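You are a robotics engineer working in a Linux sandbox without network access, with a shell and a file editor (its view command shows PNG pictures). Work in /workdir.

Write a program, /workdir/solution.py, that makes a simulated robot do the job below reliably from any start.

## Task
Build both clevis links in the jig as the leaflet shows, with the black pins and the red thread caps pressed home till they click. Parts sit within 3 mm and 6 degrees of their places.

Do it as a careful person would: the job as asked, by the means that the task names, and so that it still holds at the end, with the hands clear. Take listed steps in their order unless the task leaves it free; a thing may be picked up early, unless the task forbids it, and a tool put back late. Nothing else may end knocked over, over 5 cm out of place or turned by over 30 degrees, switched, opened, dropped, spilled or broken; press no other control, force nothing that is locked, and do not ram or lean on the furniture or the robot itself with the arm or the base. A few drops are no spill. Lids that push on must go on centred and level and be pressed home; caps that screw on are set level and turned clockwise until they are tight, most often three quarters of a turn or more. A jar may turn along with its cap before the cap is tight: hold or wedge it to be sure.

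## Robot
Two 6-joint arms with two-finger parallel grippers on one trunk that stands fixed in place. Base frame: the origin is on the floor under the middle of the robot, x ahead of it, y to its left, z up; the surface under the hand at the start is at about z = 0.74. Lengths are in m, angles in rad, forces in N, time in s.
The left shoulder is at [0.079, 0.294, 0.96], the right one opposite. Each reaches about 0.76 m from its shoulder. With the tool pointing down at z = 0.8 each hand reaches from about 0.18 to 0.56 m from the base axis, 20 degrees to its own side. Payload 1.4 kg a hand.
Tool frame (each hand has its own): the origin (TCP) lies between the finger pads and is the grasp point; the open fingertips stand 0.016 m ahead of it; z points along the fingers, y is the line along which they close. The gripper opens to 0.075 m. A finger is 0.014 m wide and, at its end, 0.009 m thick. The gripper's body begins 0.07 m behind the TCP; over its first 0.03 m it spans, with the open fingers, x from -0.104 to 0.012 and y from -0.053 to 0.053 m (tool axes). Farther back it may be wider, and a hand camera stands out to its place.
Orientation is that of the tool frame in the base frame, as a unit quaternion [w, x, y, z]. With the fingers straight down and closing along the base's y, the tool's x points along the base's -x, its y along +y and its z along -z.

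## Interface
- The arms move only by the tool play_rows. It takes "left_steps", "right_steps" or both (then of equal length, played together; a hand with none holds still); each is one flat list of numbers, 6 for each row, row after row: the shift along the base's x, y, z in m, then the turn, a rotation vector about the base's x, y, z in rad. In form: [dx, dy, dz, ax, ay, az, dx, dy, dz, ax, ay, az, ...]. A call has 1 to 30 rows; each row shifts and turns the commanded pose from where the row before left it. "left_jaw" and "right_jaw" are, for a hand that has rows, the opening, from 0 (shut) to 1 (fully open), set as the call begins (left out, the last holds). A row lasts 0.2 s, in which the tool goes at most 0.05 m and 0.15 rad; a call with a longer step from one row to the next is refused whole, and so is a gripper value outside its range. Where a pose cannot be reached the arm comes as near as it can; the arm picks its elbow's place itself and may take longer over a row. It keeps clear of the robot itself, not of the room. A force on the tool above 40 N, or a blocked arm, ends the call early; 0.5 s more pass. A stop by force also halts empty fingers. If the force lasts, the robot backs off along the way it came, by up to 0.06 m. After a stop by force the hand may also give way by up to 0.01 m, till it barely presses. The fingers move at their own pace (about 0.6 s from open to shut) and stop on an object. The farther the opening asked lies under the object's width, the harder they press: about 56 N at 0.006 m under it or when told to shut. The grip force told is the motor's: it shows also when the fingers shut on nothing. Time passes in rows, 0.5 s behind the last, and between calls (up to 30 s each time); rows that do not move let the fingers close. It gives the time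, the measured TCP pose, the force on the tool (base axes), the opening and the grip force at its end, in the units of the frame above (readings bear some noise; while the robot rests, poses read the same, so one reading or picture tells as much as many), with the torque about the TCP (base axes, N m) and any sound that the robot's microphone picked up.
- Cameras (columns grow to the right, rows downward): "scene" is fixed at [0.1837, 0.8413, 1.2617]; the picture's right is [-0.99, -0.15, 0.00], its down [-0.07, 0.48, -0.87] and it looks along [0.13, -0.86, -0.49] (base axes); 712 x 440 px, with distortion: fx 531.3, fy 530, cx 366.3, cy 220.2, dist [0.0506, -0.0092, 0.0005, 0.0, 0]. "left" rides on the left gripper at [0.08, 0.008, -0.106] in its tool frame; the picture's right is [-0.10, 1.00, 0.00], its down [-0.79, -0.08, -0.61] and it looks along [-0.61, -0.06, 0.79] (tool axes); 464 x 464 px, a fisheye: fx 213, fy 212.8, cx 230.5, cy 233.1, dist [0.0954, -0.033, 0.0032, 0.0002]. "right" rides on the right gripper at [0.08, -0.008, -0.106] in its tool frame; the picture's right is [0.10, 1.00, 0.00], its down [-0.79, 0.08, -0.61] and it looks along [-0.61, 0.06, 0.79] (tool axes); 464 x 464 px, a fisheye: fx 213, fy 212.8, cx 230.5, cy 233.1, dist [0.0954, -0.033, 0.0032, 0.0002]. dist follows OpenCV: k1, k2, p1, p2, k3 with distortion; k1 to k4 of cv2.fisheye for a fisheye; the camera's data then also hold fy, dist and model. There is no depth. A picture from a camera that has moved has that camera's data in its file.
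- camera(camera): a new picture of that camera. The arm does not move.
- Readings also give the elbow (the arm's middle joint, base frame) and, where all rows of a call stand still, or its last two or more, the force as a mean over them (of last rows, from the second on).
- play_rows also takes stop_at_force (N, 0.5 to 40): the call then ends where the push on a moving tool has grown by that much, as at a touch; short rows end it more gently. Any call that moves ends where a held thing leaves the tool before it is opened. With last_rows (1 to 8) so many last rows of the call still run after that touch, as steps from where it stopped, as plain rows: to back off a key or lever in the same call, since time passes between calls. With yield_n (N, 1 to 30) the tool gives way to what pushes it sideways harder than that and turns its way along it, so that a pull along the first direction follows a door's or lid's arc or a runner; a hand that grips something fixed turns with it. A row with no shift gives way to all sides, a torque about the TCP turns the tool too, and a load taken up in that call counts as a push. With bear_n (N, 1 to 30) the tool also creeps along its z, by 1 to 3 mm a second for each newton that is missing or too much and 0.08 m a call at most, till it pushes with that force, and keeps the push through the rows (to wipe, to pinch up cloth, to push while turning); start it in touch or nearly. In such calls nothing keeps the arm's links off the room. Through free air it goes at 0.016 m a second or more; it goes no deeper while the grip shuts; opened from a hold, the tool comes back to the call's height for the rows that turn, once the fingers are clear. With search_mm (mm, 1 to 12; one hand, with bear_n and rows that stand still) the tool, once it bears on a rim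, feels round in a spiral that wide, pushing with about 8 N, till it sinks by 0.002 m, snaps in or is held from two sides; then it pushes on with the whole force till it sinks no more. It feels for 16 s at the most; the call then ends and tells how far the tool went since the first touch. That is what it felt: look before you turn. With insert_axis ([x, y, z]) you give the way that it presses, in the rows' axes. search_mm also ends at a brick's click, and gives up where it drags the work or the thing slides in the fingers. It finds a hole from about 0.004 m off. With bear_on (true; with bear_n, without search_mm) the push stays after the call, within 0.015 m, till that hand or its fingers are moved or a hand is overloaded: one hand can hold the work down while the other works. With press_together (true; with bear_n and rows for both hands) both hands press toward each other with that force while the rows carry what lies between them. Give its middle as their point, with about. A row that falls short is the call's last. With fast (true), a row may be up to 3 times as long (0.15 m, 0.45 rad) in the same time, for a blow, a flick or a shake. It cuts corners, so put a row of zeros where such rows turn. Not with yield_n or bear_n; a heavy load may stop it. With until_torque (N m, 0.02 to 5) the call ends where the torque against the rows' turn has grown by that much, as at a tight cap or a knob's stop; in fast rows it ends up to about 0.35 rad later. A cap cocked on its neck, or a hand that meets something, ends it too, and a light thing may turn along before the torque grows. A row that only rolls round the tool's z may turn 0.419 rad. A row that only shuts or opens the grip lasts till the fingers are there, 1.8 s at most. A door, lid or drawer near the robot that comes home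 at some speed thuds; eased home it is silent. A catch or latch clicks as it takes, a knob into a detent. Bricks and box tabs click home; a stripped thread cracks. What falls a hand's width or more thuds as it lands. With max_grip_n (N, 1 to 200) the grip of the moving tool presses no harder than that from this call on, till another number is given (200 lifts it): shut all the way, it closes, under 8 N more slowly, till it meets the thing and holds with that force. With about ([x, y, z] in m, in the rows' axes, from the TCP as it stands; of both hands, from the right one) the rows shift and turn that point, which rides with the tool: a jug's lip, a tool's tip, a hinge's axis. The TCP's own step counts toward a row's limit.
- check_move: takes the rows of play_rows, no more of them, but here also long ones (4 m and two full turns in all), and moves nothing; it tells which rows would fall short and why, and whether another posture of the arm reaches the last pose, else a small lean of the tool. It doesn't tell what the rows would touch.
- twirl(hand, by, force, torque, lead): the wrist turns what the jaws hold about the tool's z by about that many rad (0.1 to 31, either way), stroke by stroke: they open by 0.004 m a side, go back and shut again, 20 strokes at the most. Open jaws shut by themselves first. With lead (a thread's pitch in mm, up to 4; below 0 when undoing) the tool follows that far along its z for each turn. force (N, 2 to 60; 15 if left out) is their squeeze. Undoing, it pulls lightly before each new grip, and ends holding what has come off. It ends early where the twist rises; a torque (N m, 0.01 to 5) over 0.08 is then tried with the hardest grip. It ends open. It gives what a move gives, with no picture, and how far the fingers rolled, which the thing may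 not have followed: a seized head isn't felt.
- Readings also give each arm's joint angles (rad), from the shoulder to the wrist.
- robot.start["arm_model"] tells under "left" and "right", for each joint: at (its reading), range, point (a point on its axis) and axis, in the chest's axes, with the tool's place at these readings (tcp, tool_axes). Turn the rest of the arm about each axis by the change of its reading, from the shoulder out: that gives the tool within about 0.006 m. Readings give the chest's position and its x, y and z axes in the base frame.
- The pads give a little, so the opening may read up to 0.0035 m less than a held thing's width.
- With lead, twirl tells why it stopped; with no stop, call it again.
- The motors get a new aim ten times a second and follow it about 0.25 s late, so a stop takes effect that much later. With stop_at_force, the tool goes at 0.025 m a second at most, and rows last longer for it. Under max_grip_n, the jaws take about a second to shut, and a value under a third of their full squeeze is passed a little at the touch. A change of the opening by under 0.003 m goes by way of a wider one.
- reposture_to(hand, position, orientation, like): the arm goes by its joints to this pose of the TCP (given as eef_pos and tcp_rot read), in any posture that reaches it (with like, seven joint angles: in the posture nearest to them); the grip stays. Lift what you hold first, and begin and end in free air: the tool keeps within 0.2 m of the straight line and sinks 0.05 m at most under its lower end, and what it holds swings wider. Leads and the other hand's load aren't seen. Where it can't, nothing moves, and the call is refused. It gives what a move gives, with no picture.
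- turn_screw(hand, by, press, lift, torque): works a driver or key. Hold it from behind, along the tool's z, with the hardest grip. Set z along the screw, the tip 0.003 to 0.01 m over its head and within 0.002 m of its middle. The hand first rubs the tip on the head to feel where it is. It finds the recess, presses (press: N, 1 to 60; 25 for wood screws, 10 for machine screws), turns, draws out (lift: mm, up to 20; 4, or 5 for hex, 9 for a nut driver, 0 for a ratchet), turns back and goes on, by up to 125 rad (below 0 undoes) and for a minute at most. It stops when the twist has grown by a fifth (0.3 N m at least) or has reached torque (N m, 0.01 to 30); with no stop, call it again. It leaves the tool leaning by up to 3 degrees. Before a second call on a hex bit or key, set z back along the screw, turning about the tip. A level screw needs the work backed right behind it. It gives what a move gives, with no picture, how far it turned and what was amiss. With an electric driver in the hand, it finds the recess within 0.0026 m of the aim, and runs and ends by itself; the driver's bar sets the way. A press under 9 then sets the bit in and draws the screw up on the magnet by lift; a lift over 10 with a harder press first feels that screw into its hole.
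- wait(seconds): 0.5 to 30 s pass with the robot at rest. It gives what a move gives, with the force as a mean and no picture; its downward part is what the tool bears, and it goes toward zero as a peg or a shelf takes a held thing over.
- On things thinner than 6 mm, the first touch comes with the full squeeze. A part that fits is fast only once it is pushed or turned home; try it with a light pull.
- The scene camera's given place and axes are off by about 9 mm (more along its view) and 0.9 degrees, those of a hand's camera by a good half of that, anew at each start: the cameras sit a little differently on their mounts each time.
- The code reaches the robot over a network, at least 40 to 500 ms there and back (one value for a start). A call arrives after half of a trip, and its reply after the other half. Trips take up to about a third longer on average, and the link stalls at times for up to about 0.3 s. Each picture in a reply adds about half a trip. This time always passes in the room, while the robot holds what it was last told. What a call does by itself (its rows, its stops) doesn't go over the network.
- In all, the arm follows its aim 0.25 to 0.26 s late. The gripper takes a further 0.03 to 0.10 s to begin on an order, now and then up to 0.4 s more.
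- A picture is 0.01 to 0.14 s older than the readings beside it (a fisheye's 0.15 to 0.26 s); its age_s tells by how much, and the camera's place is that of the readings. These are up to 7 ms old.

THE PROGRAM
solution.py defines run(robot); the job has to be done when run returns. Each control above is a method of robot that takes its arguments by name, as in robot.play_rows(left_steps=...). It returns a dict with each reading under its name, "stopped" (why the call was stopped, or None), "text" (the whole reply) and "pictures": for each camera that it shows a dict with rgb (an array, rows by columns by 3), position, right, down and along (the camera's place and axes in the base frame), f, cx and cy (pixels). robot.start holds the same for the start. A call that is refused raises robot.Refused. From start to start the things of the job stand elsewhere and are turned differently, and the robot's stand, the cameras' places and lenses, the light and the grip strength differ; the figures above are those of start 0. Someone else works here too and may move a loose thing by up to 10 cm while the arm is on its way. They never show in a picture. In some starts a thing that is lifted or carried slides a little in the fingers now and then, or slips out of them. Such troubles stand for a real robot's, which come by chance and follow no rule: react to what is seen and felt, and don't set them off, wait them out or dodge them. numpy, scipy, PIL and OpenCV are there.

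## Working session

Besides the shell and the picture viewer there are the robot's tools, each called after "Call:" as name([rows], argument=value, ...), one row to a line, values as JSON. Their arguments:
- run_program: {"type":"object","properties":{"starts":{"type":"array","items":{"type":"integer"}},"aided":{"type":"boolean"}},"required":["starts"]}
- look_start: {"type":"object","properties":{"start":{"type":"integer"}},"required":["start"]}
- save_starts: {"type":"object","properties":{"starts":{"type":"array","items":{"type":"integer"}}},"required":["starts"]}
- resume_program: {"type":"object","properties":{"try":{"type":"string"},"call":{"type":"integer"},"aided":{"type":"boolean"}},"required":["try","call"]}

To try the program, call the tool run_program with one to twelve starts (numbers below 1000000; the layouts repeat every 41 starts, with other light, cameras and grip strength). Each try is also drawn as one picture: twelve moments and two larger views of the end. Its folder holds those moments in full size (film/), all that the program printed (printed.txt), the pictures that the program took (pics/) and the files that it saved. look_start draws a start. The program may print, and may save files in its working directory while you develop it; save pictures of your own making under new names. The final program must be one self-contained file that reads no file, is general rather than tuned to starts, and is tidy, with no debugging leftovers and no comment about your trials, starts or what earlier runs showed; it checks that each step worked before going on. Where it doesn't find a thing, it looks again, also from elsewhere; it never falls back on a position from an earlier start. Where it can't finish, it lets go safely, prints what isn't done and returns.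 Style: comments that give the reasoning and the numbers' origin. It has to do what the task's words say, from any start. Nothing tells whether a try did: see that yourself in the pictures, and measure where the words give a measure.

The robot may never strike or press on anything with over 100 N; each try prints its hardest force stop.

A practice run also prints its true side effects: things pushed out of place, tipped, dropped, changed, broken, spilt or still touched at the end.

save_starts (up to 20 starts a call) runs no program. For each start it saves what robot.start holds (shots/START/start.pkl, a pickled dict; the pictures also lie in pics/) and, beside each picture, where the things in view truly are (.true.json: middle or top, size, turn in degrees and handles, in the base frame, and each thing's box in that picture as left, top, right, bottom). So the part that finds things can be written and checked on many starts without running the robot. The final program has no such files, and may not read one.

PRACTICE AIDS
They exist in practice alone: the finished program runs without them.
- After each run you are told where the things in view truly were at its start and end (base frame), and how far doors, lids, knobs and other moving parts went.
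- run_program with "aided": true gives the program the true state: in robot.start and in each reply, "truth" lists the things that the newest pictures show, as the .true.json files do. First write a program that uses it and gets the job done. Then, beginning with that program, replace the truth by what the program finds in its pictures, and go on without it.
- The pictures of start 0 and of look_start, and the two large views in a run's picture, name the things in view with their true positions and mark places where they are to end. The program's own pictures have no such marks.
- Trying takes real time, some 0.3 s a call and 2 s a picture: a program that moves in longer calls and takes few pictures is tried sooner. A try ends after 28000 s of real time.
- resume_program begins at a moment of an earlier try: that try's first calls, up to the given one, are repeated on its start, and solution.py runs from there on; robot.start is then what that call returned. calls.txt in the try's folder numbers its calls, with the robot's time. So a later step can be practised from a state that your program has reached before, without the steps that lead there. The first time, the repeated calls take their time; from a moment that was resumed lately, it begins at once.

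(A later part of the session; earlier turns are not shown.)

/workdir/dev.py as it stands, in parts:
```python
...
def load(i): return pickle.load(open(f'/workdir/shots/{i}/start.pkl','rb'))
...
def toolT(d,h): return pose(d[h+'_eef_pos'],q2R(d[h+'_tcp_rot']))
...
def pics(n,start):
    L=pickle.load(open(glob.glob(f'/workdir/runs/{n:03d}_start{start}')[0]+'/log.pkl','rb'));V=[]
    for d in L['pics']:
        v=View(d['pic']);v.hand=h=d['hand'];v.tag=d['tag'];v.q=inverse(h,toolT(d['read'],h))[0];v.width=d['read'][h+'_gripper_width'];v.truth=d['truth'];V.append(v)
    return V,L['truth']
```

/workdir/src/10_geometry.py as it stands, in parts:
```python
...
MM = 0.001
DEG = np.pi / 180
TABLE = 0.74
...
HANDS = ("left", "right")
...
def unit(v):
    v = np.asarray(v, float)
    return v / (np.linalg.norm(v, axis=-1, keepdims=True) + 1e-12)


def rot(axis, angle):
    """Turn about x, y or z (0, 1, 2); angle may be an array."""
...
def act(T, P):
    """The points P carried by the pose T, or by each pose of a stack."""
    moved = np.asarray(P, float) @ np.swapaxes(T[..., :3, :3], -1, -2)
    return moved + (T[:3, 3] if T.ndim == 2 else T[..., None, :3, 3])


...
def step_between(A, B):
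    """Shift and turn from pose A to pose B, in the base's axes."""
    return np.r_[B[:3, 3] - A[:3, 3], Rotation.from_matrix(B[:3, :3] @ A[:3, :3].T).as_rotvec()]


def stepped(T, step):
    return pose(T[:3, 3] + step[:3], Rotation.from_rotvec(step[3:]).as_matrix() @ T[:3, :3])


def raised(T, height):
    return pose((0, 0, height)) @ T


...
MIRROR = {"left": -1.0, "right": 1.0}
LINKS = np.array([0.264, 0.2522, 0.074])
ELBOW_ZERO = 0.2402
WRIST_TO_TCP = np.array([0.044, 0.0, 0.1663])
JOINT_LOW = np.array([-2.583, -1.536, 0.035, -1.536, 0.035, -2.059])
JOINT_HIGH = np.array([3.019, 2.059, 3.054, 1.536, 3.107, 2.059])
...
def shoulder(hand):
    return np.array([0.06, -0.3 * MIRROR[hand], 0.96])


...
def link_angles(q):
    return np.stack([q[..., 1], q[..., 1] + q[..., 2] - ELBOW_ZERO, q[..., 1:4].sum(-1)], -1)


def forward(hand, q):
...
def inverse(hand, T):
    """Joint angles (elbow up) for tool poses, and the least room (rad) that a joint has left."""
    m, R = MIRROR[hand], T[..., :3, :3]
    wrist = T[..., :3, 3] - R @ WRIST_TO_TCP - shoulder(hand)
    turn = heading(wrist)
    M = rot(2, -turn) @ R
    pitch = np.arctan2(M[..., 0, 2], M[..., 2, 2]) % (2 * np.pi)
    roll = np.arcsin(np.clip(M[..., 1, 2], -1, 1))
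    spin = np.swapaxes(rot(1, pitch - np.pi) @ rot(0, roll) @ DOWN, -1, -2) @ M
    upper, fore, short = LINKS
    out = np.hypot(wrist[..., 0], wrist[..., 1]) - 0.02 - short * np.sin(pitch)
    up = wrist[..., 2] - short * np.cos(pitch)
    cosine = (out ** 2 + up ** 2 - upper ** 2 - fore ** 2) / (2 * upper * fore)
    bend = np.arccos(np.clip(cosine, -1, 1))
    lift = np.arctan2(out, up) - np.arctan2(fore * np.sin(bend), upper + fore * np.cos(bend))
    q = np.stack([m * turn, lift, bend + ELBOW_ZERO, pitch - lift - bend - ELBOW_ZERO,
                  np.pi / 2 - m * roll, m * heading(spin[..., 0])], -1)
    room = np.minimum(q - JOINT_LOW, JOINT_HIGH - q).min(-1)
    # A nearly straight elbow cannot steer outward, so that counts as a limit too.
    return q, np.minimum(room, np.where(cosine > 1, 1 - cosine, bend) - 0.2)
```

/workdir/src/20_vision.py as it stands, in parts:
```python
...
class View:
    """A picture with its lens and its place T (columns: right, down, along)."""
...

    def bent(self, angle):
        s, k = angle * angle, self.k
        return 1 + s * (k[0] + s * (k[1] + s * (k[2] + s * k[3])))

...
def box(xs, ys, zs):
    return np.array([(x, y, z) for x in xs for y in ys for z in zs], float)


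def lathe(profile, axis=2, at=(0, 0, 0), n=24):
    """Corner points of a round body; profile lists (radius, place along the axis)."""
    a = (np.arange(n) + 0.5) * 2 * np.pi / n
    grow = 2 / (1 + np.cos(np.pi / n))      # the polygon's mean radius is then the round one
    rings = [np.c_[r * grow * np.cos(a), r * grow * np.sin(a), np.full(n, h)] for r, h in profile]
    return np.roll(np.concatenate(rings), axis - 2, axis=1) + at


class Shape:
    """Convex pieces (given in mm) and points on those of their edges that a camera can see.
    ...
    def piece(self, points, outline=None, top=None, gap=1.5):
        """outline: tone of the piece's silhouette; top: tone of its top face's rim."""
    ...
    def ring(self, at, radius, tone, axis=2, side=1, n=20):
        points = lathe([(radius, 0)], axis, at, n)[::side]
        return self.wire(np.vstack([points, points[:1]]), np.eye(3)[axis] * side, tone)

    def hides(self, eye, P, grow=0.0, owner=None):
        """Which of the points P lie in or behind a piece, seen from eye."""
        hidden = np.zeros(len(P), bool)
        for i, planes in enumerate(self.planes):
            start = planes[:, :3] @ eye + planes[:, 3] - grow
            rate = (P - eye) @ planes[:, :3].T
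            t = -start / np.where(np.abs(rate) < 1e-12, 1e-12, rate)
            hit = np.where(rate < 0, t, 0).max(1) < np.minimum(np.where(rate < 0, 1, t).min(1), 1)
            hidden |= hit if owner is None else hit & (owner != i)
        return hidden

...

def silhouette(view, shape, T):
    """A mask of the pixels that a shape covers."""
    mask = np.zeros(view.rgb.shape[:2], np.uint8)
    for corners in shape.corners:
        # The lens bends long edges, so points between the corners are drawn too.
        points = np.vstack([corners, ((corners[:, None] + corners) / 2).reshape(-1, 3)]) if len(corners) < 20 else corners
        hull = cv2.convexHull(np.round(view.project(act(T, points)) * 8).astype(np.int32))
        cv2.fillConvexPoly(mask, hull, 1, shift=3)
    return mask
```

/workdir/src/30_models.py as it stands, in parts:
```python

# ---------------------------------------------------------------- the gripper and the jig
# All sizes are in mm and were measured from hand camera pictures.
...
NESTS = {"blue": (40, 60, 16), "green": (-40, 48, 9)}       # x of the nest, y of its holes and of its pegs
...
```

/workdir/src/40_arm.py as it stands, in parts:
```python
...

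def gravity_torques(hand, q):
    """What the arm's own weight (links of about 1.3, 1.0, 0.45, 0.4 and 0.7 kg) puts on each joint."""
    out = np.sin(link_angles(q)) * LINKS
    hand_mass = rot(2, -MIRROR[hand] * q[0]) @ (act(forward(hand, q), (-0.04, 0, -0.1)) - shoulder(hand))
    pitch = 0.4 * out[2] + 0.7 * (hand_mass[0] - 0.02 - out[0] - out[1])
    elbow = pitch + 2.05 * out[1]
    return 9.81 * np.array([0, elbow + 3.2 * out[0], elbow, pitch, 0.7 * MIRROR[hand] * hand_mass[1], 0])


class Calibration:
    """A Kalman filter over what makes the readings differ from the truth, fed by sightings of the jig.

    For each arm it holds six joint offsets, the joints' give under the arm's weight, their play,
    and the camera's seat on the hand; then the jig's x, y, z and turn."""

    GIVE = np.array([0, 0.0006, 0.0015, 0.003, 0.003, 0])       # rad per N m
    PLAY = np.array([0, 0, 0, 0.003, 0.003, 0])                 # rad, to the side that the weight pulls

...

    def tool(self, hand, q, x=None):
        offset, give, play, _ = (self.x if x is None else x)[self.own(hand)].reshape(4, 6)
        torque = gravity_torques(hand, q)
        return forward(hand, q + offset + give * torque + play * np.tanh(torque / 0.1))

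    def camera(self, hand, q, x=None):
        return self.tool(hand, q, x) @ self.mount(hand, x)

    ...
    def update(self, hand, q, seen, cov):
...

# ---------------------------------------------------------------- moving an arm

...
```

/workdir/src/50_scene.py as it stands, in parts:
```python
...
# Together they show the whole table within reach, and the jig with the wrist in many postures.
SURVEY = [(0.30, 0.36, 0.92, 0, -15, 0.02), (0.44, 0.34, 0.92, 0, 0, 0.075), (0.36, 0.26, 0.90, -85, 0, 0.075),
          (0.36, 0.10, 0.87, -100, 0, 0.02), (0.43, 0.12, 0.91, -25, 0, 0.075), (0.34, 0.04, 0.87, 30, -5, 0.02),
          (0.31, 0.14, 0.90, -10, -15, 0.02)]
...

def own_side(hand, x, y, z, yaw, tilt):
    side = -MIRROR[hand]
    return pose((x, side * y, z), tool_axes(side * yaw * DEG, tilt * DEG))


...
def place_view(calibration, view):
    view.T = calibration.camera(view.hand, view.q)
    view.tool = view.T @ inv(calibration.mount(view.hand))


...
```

View /workdir/v/a.png

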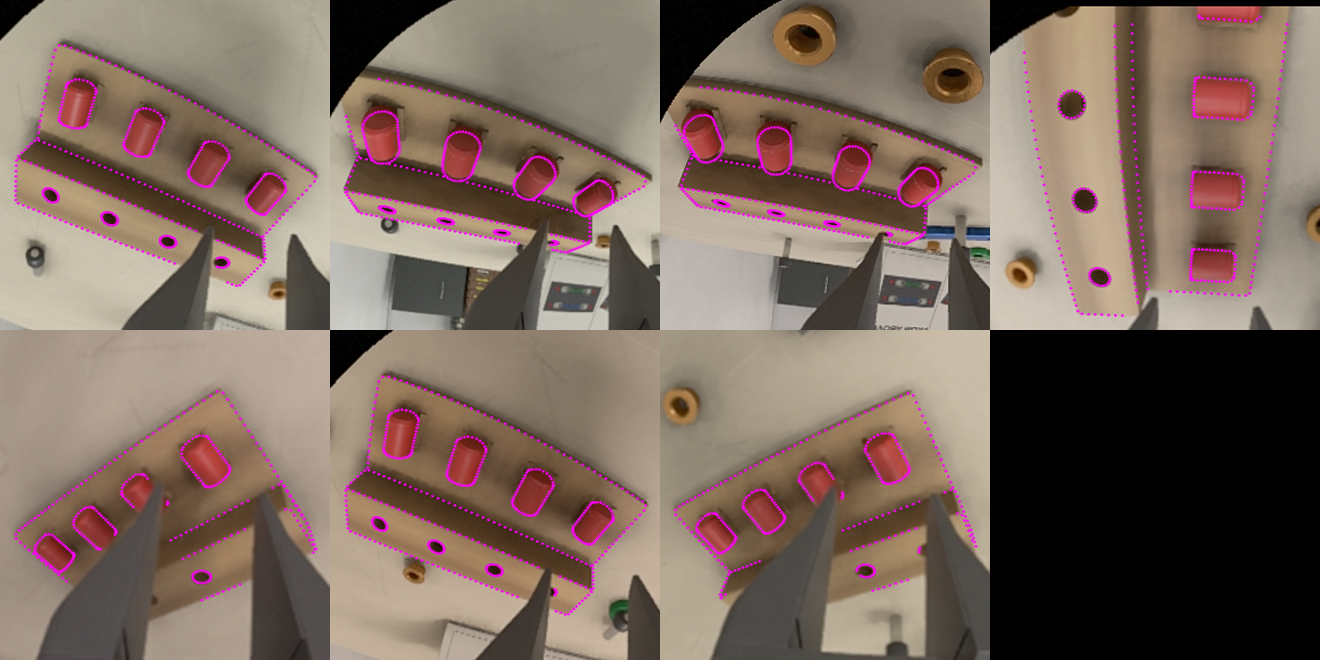

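```bash
cd /workdir; python3 - <<'E'
import re
s=open('src/20_vision.py').read()
s=s.replace('''    def hides(self, eye''','''    def joined(self):
        """Drop the edges that lie on another piece, where pieces merge into one face."""
        for i, planes in enumerate(self.planes):
            within = (self.marks[:, :3] @ planes[:, :3].T + planes[:, 3]).max(1) < 0.02 * MM
            self.marks = self.marks[~within | np.isin(self.marks[:, 15], (i, -1))]
        return self

    def hides(self, eye''')
s=s.replace("\n\n\n\n\ndef silhouette","\n\n\ndef silhouette")
open('src/20_vision.py','w').write(s)
s=open('src/30_models.py').read()
s=s.replace("the gripper and the jig","the gripper, the jig and the parts").replace("import","import")
s+='''
# The rack's frame lies on the table under the middle of its row of caps, x toward its tall block.
CRADLES = [pose((0, y * MM, 14 * MM), rot(1, -np.pi / 2)) for y in (-60, -20, 20, 60)]
WARM = (1, 0, -1)
RACK = (Shape(WARM).piece(box((-22.4, 74), (-85, 85), (0, 6)), outline=1, gap=5)
        .piece(box((38, 74), (-85, 85), (6, 29)), outline=1, gap=5).joined())


def bar_shape(nest, channel):
    """x runs along the bar."""
    _, hole, peg = NESTS[nest]
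    shape = Shape(channel).piece(box((-hole, hole), (-8.7, 8.7), (-4.4, 4.4)), outline=1, gap=2.5)
    for end in (1, -1):
        shape.piece(lathe([(12.5, -4.4), (12.5, 4.4)], at=(end * hole, 0, 0)), outline=1)
        for side in (1, -1):
            shape.ring((end * hole, 0, side * 4.4), 8.0, -1, side=side, n=16)
            shape.ring((end * peg, 0, side * 4.4), 3.9, -1, side=side, n=10)
    return shape.joined()


def fork_shape():
    """The origin lies between the ears' holes, x runs toward the stud and z along the holes."""
    a = np.linspace(90, 270, 11) * DEG
    ear = np.vstack([12.3 * np.c_[np.cos(a), np.sin(a)], [(19.2, -12.3), (19.2, 12.3)]])
    shape = Shape().piece(box((19.2, 28.9), (-12.3, 12.3), (-11.9, 11.9)), outline=0, top=0)
    for side in (1, -1):
        shape.piece([(x, y, side * z) for x, y in ear for z in (6.7, 11.9)], outline=0, top=0)
        shape.ring((0, 0, side * 11.9), 5.2, 0, side=side, n=14)
    shape.piece(lathe([(8.95, 28.9), (8.95, 35.4), (7.95, 36.4)], axis=0, n=16), outline=0)
    return shape.piece(lathe([(5.7, 36.4), (5.7, 57.6), (4.5, 58.8)], axis=0, n=16), outline=0).joined()


# The round parts have their origin in the middle, and go in along their -z.
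BUSH = (Shape(WARM).piece(lathe([(9.8, 3.1), (9.8, 5.5)]), outline=1)
        .piece(lathe([(6.2, -5.5), (7.2, -4.5), (7.2, 3.1)]), outline=1)
        .ring((0, 0, 5.5), 4.9, -1, n=16).ring((0, 0, -5.5), 4.9, -1, side=-1, n=16))
PIN = (Shape().piece(lathe([(8.5, 8.2), (9, 8.7), (9, 19.3), (7.4, 20.9)]), outline=-1)
       .piece(lathe([(3.8, -21.5), (4.9, -19.5), (4.9, 8.2)], n=16), outline=0).ring((0, 0, 21.5), 3.4, 1, n=12))
CAP = Shape((1, -1, 0)).piece(lathe([(8, -11), (8, 9.1), (6.1, 11)]), outline=1)
FORK = fork_shape()
SHAPES = {"blue": bar_shape("blue", (-1, 0, 1)), "green": bar_shape("green", (-0.7, 1, -0.3)),
          "bush": BUSH, "fork": FORK, "pin": PIN, "cap": CAP}
'''
open('src/30_models.py','w').write(s)

s=open('src/40_arm.py').read()
a=s.index('def gravity_torques');b=s.index('class Calibration')
s=s[:a]+'''def gravity_torques(hand, q):
    """What the arm's own weight (links of about 1.3, 1.0, 0.45, 0.4 and 0.7 kg) puts on each joint."""
    upper, fore, short = np.moveaxis(np.sin(link_angles(q)) * LINKS, -1, 0)
    mass = (forward(hand, q) @ (-0.04, 0, -0.1, 1))[..., :3] - shoulder(hand)
    out, aside, _ = np.moveaxis((rot(2, -MIRROR[hand] * q[..., 0]) @ mass[..., None])[..., 0], -1, 0)
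    pitch = 0.4 * short + 0.7 * (out - 0.02 - upper - fore)
    elbow = pitch + 2.05 * fore
    return 9.81 * np.stack([0 * out, elbow + 3.2 * upper, elbow, pitch, 0.7 * MIRROR[hand] * aside, 0 * out], -1)


'''+s[b:]
a=s.index('    def tool(self');b=s.index('    def camera(self')
s=s[:a]+'''    def error(self, hand, q, x=None):
        offset, give, play, _ = (self.x if x is None else x)[self.own(hand)].reshape(4, 6)
        torque = gravity_torques(hand, q)
        return offset + give * torque + play * np.tanh(torque / 0.1)

    def tool(self, hand, q, x=None):
        return forward(hand, q + self.error(hand, q, x))

    def joints(self, hand, T):
        """The joint readings at which the tool truly is at T, and the room that the joints have left."""
        true, room = inverse(hand, T)
        q = true - self.error(hand, true - self.error(hand, true))
        straight = np.minimum(q[..., 2], true[..., 2]) - ELBOW_ZERO - LEAST_BEND
        within = np.minimum(q - JOINT_LOW, JOINT_HIGH - q).min(-1)
        return q, np.where(room < -LEAST_BEND, room, np.minimum(within, straight))

'''+s[b:]
s=s[:s.index('# ---------------------------------------------------------------- moving an arm')].rstrip()+'\n'
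open('src/40_arm.py','w').write(s)
import os;os.rename('src/40_arm.py','src/35_calibration.py')
s=open('src/10_geometry.py').read()
s=s.replace('''ELBOW_ZERO = 0.2402
''','''ELBOW_ZERO = 0.2402
LEAST_BEND = 0.2        # a nearly straight elbow cannot steer outward, so that counts as a limit too
''').replace('''    # A nearly straight elbow cannot steer outward, so that counts as a limit too.
    return q, np.minimum(room, np.where(cosine > 1, 1 - cosine, bend) - 0.2)''','''    return q, np.minimum(room, np.where(cosine > 1, 1 - cosine, bend) - LEAST_BEND)''')
open('src/10_geometry.py','w').write(s)
E
cat > src/40_room.py <<'E'


# ---------------------------------------------------------------- room for the hand

def finger_points():
    """Points on one finger, from its pad (y = 0) outward; rows: z, back edge, thickness."""
    cuts = [(16, -5, 4), (13, -8, 9), (10, -11.5, 9), (6, -15.5, 9), (1, -20, 9), (-5, -25, 9), (-12, -31, 9),
            (-20, -38, 11), (-30, -47, 16), (-42, -58, 21)]
    return np.array([(x, y, z) for z, back, thick in cuts for y in (0, thick)
                     for x in ((6, 2, -1.5, back) if z > 14 else (6, back))]) * MM


FINGER = finger_points()
# The body as the robot's data bound it, the wrist behind it, and the camera on its bracket.
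BODY = np.vstack([box(np.linspace(-104, 12, 7), np.linspace(-53, 53, 7), (-68,)),
                  box((-104, -46, 12), (-53, 0, 53), (-100,)), lathe([(48, -150), (48, -220)], at=(-44, 0, 0), n=10),
                  box((30, 50), (-10, 10), (-112,)), box((74, 102), (-22, 0, 22), (-102, -130))]) * MM
# The corners that the robot's own check for meeting itself goes by.
CORNERS = np.vstack([box((-20, -68), (-52, 52), (-68,)), box((-104, 12), (-25, 25), (-70,)),
                     box((74, 88, 102), (-18, 18), (-116,)), box((88,), (-18, 18), (-102, -130))]) * MM
PLATFORM = np.array([0.168, 0.868])         # the front and the top of the slab that carries the arms
MAP_CORNER, MAP_SIZE = np.array([0.1, -0.64]), (760, 1280)      # the map of heights has cells of 1 mm


def fingers(T, opening):
    own = FINGER + np.multiply.outer(np.asarray(opening) / 2, (0, 1, 0))[..., None, :]
    own = np.concatenate([own, own * (1, -1, 1)], -2)
    return own @ np.swapaxes(T[..., :3, :3], -1, -2) + T[..., None, :3, 3]


def gap_to_robot(hand, T, opening):
    """The least distance of the hand from the platform and from its own arm's foot."""
    P = np.concatenate([act(T, CORNERS), fingers(T, opening)[..., 7::6, :]], -2)
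    foot = np.maximum(np.linalg.norm(P[..., :2] - shoulder(hand)[:2], axis=-1) - 0.06, P[..., 2] - 1.03)
    return np.minimum((P[..., ::2] - PLATFORM).max(-1), foot).min(-1)


def cells(P):
    return np.clip(np.rint((P[..., :2] - MAP_CORNER) / MM).astype(np.int32), 0, np.subtract(MAP_SIZE, 1))


class Room:
    """How high things stand over each spot of the table, with 1, 4 and 10 mm to spare round them."""

    def __init__(self, things, walls):
        top = np.full(MAP_SIZE, TABLE, np.float32)
        pieces = [act(T, corners) for shape, T in things for corners in shape.corners]
        for P in sorted(pieces, key=lambda P: P[:, 2].max()):
            cv2.fillConvexPoly(top, cv2.convexHull(cells(P)[:, ::-1].copy()), float(P[:, 2].max()))
        self.tight, self.near, self.wide = (cv2.dilate(top, np.ones((n, n), np.uint8)) for n in (3, 9, 21))
        self.walls = walls

    @staticmethod
    def gap(heights, P):
        return (P[..., 2] - heights[tuple(np.moveaxis(cells(P), -1, 0))]).min(-1)

    def travel_gap(self, hand, T, opening, load):
        P = np.concatenate([act(T, np.vstack([BODY, load])), fingers(T, opening)], -2)
        return np.min([self.gap(self.wide, P), self.gap(self.walls, P), gap_to_robot(hand, T, opening) + 5 * MM], 0)
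E
cat > src/45_arm.py <<'E'


# ---------------------------------------------------------------- moving an arm

FULL_OPENING = 0.075
# A joint only moves once its command leads it by about so much (rad): friction over stiffness.
DEAD_BAND = np.array([4, 7, 8, 8, 5, 4]) * 1e-3
STIFFNESS = np.array([80, 80, 80, 10, 10, 10.0])        # N m per rad, from the forces read under a known lead
NO_LOAD = np.zeros((0, 3))


class Trouble(Exception):
    """A step did not go as it should."""


class Arm:
    """One arm. Poses given to it and told by it are true ones, as far as the calibration knows."""

    def __init__(self, robot, hand, calibration):
        self.robot, self.hand, self.calibration = robot, hand, calibration
        self.note(robot.start)
        self.aim = self.read                # the commanded pose, kept in step with the robot's
        self.droop = np.zeros(6)            # how far the joints come to rest from their command
        self.jaw = self.width
        self.heard = ""
        self.table_colour = None

    def note(self, reply):
        w, x, y, z = reply[self.hand + "_tcp_rot"]
        self.read = pose(reply[self.hand + "_eef_pos"], Rotation.from_quat([x, y, z, w]).as_matrix())
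        self.q = inverse(self.hand, self.read)[0]
        self.width = reply[self.hand + "_gripper_width"]

    def pose(self):
        return self.calibration.tool(self.hand, self.q)

    def joints(self, T):
        return self.calibration.joints(self.hand, T)[0]

    def reaches(self, T):
        return self.calibration.joints(self.hand, T)[1] > 0.02

    def play(self, commands, jaw=None, **how):
        """Send one row for each commanded pose, or more where a step is too long for one."""
        rows, aim = [], self.aim
        for T in commands:
            step = step_between(aim, T)
            count = int(max(np.linalg.norm(step[:3]) / 0.049, np.linalg.norm(step[3:]) / 0.148)) + 1
            for left in range(count, 0, -1):
                # The robot keeps four decimals of a row, so the aim is tracked with just those.
                rows.append((step_between(aim, T) / left).round(4))
                aim = stepped(aim, rows[-1])
        if jaw is not None:
            self.jaw = float(np.clip(jaw, 0, FULL_OPENING))
            how[self.hand + "_jaw"] = self.jaw / FULL_OPENING
        for i in range(0, len(rows), 30):
            reply = self.robot.play_rows(**{self.hand + "_steps": np.ravel(rows[i:i + 30]).tolist()}, **how)
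            self.note(reply)
            self.heard += " ".join(line for line in reply["text"].split("\n") if "sound" in line)
            if reply["stopped"] or any(word in reply["text"] for word in ("out of reach", "would meet")):
                self.aim = self.read
                raise Trouble(f"the {self.hand} arm was stopped: {reply['stopped'] or reply['text'][:200]}")
        self.aim = aim
        return reply

    def command(self, q):
        return forward(self.hand, np.clip(q + self.droop, JOINT_LOW + 0.005, JOINT_HIGH - 0.005))

    def follow(self, path, jaw=None, free=True):
        """Go through these joint readings, leading each joint by its friction; free: nothing is touched."""
        path = np.vstack([self.q, path])
        lead, commands = np.zeros(6), []
        for a, b in zip(path, path[1:]):
            lead = np.clip(0.6 * DEAD_BAND * (b - a) / 0.003 + lead, -0.6 * DEAD_BAND, 0.6 * DEAD_BAND)
            commands.append(self.command(b + lead))
        # A picture is a quarter of a second old; the still row lets the arm come to rest before one.
        self.play(commands + commands[-1:], jaw)
        if free:
            self.droop += 0.25 * np.clip(path[-1] - self.q, -0.02, 0.02)

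    def straight(self, A, B, step):
        """Joint readings along the straight line from pose A to pose B."""
        move = step_between(A, B)
        count = int(max(np.linalg.norm(move[:3]) / step, np.linalg.norm(move[3:]) / 0.14)) + 1
        return list(self.joints(np.array([stepped(A, move * (i + 1) / count) for i in range(count)])))

    def line(self, *poses, step=0.03, jaw=None, free=True):
        poses = (self.pose(),) + poses
        self.follow([q for A, B in zip(poses, poses[1:]) for q in self.straight(A, B, step)], jaw, free)

    def aloft(self, T, height):
        """T raised to a height, and drawn toward the shoulder where it would be out of reach."""
        inward = unit((shoulder(self.hand) - T[:3, 3]) * (1, 1, 0))
        options = pose(np.outer(np.arange(12) * 0.01, inward)) @ raised(T, max(0, height - T[2, 3]))
        return options[np.argmax(self.reaches(options))]

    def swing(self, A, B, pull):
        """Poses from A to B by way of the joints, so that the wrist never winds up. The tool stays
        as high as on the straight line, and is drawn toward the shoulder by pull halfway."""
        t = np.linspace(0, 1, 61)[:, None]
        poses = self.calibration.tool(self.hand, self.joints(A) * (1 - t) + self.joints(B) * t)
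        poses[:, 2, 3] = np.maximum(poses[:, 2, 3], np.linspace(A[2, 3], B[2, 3], len(t)))
        poses[:, :2, 3] += pull * np.sin(np.pi * t) * unit(shoulder(self.hand)[:2] - poses[:, :2, 3])
        return poses

    def travel(self, T, room, jaw=None, load=NO_LOAD):
        """Go to T over everything on the table, as low as 12 mm to spare allow: a load that slips falls less far."""
        here, opening, best = self.pose(), max(self.width, jaw or 0), (-np.inf, None)
        for height in (0.80, 0.82, 0.84, 0.87, 0.90, 0.94, 0.98):
            for pull in (0, 0.05, -0.04, 0.1):
                poses = self.swing(self.aloft(here, height), self.aloft(T, height), pull)
                gap = min(room.travel_gap(self.hand, poses, opening, load).min(), 12 * MM)
                if gap > best[0] + MM and (self.calibration.joints(self.hand, poses[1:])[1] > -0.1).all():
                    best = gap, poses
            if best[0] > 11 * MM:
                break
        poses = best[1]
        if poses is None:
            raise Trouble(f"the {self.hand} arm finds no way")
        steps = np.array([step_between(P, Q) for P, Q in zip(poses, poses[1:])])
        rows = np.r_[0, np.maximum(np.linalg.norm(steps[:, :3], axis=1) / 0.043,
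                                   np.linalg.norm(steps[:, 3:], axis=1) / 0.132).cumsum()]
        marks = np.linspace(0, rows[-1], int(rows[-1]) + 2)[1:]
        path = list(np.array([np.interp(marks, rows, joint) for joint in self.joints(poses).T]).T)
        # The arm cuts corners, so it is given a row to catch up at each.
        if poses[0, 2, 3] > here[2, 3] + MM:
            path = self.straight(here, poses[0], 0.03) + [self.joints(poses[0])] + path
        if poses[-1, 2, 3] > T[2, 3] + MM:
            path += path[-1:] + self.straight(poses[-1], T, 0.025)
        self.follow(path, jaw)

    def look(self):
        view = View(self.robot.camera(camera=self.hand)["pictures"][self.hand])
        view.hand, view.q, view.width = self.hand, self.q, self.width
        if self.table_colour is not None:
            view.balance(self.table_colour)
        place_view(self.calibration, view)
        return view
E
python3 - <<'E'
s=open('/workdir/src/20_vision.py').read()
s=s.replace('''    def bent(self''','''    def balance(self, table_colour):
        """Scale the colours so that the table is a grey of 180; a colour at its limit counts as the brightest."""
        rgb = self.rgb * (180 / table_colour).astype(np.float32)
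        self.rgb = rgb + np.clip(self.rgb / 10 - 24.2, 0, 1) * (rgb.max(-1, keepdims=True) - rgb)
        self.cache = {}

    def bent(self''')
open('/workdir/src/20_vision.py','w').write(s)
s=open('/workdir/src/50_scene.py').read()
a=s.index('SURVEY =');b=s.index('def own_side')
s=s[:a]+'''SURVEY = [(0.29, 0.32, 0.92, 0, -15, 0.02), (0.46, 0.31, 0.92, 0, 15, 0.075), (0.36, 0.24, 0.90, -85, 0, 0.075),
          (0.36, 0.10, 0.87, -100, 0, 0.02), (0.46, 0.12, 0.92, -20, 20, 0.075), (0.34, 0.04, 0.87, 30, -5, 0.02),
          (0.31, 0.14, 0.90, -10, -15, 0.02)]
PARKING = (0.26, 0.33, 1.08, 5, 10)


'''+s[b:]
open('/workdir/src/50_scene.py','w').write(s)
E
cat > exp/rec.py <<'E'
import pickle,time,traceback
np.set_printoptions(precision=2,suppress=True,linewidth=170)
def fmt(x): return np.r_[x[:3]*1000,np.degrees(x[3:])]
class Rec:
    def __init__(s,r): s.r=r;s.start=r.start;s.pics=[];s.tag='';s.last=r.start;s.calls=0;s.Refused=r.Refused;s.texts=[]
    def play_rows(s,**k):
        s.calls+=1;s.last=s.r.play_rows(**k);s.texts.append((s.calls,s.tag,{a:b for a,b in k.items() if 'steps' not in a},s.last['text']));return s.last
    def check_move(s,**k): s.calls+=1;return s.r.check_move(**k)
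    def camera(s,camera):
        s.calls+=1;r=s.r.camera(camera=camera);s.pics.append(dict(call=s.calls,pic=dict(r['pictures'][camera]),hand=camera,tag=s.tag,truth=r.get('truth'),read={k:v for k,v in s.last.items() if k not in('pictures','truth','text')}));return r
E
cat > exp/e8.py <<'E'
def run(robot):
    robot=Rec(robot);C=Calibration();A={h:Arm(robot,h,C) for h in HANDS};t0=time.time()
    walls=np.full(MAP_SIZE,TABLE,np.float32);walls[:,:200]=2;walls[470:]=2
    room=Room([(Shape().piece(box((100,700),(-600,600),(740,800))),np.eye(4))],walls)
    truth=list(robot.start['truth'])
    try:
        order=sorted(HANDS,key=lambda h:abs(A[h].read[1,3]))
        A['right'].travel(own_side('right',*PARKING),room) if order[0]=='left' else None
        A['left'].travel(own_side('left',*PARKING),room)
        A['right'].travel(own_side('right',*PARKING),room) if order[0]=='right' else None
        for h in HANDS:
            a=A[h]
            for s in SURVEY:
                robot.tag='survey';a.travel(own_side(h,*s[:5]),room,s[5]);a.look()
                truth+=[t for t in robot.pics[-1]['truth'] if t['centre'] not in [o['centre'] for o in truth]]
            a.travel(own_side(h,*PARKING),room)
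    except Exception as e: print(traceback.format_exc()[-400:])
    pickle.dump(dict(pics=robot.pics,truth=truth,texts=robot.texts),open('log.pkl','wb'));print('wall',time.time()-t0)
E
cat > build.sh <<'E'
#!/bin/bash
# build.sh exp/eN.py : src + recorder + experiment
cd /workdir; cat src/[1-8]*.py exp/rec.py "$@" > solution.py; python3 -m py_compile solution.py
E
chmod +x build.sh; ./build.sh exp/e8.py
cat > exp/fake.py <<'E'
class Fake:
    "ideal kinematic robot for dry runs"
    class Refused(Exception): pass
    def __init__(s,i):
        s.start=load(i);s.start['truth']=truth(i);s.T={h:toolT(s.start,h) for h in HANDS};s.w={h:.075 for h in HANDS};s.t=0;s.worst=9
    def play_rows(s,**k):
        for h in HANDS:
            if h+'_steps' in k:
                for r in np.reshape(k[h+'_steps'],(-1,6)):
                    assert np.linalg.norm(r[:3])<=.05 and np.linalg.norm(r[3:])<=.15
                    s.T[h]=stepped(s.T[h],r);s.t+=.2;s.worst=min(s.worst,inverse(h,s.T[h])[1])
                s.w[h]=k.get(h+'_jaw',s.w[h]/.075)*.075
        s.t+=.7;d=dict(text='',stopped=None)
        for h in HANDS: d.update({h+'_eef_pos':s.T[h][:3,3],h+'_tcp_rot':np.roll(Rotation.from_matrix(s.T[h][:3,:3]).as_quat(),1),h+'_gripper_width':s.w[h]})
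        return d
    def camera(s,camera): return dict(pictures=s.start['pictures'],truth=[])
E
cd v; python3 -c "
exec(open('/workdir/dev.py').read());exec(open('/workdir/exp/fake.py').read());exec(open('/workdir/exp/rec.py').read());exec(open('/workdir/exp/e8.py').read())
for i in (0,5): f=Fake(i);run(f);print(f.t,f.worst)
for h in HANDS: print(inverse(h,own_side(h,*PARKING)))
"; rm log.pkl
```

```text
wall 0.8274774551391602
41.40000000000004 0.004872699474721243
wall 0.7435870170593262
42.00000000000005 0.004831476637966681
(array([-0.14, -0.17,  1.56,  1.58,  1.56, -0.06]), np.float64(-0.04668381359003004))
(array([-0.14, -0.17,  1.56,  1.58,  1.56, -0.06]), np.float64(-0.04668381359003004))
```

```bash
cd /workdir; sed -i 's/^PARKING = .*/PARKING = (0.29, 0.33, 1.08, 5, 25)/' src/50_scene.py; cd v; python3 -c "
exec(open('/workdir/dev.py').read());exec(open('/workdir/exp/fake.py').read());exec(open('/workdir/exp/rec.py').read());exec(open('/workdir/exp/e8.py').read())
for i in (0,5): f=Fake(i);run(f);print(f.t,f.worst)
for s in SURVEY+[PARKING]: print(inverse('left',own_side('left',*s[:5])))
"; rm log.pkl; cd ..; ./build.sh exp/e8.py
```

```text
wall 0.5597689151763916
42.00000000000005 0.2134329063613134
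wall 0.7270655632019043
42.60000000000005 0.21057264470475956
(array([-0.06,  0.28,  1.82,  1.3 ,  1.59, -0.06]), np.float64(0.23667774009913445))
(array([-0.03,  0.43,  1.52,  0.93,  1.56, -0.02]), np.float64(0.6107809640462449))
(array([ 0.33,  0.23,  1.89,  1.02,  1.57, -1.15]), np.float64(0.5140180768781633))
(array([ 0.69,  0.48,  1.67,  0.99,  1.57, -1.05]), np.float64(0.5432555226585918))
(array([0.43, 0.5 , 1.43, 0.86, 1.6 , 0.07]), np.float64(0.6738636899363004))
(array([0.61, 0.58, 1.53, 1.07, 1.49, 1.13]), np.float64(0.4695151106613984))
(array([0.48, 0.53, 1.56, 1.31, 1.49, 0.3 ]), np.float64(0.22588902762227137))
(array([-0.14, -0.3 ,  1.69,  1.32,  1.55, -0.04]), np.float64(0.21383782506826376))
```

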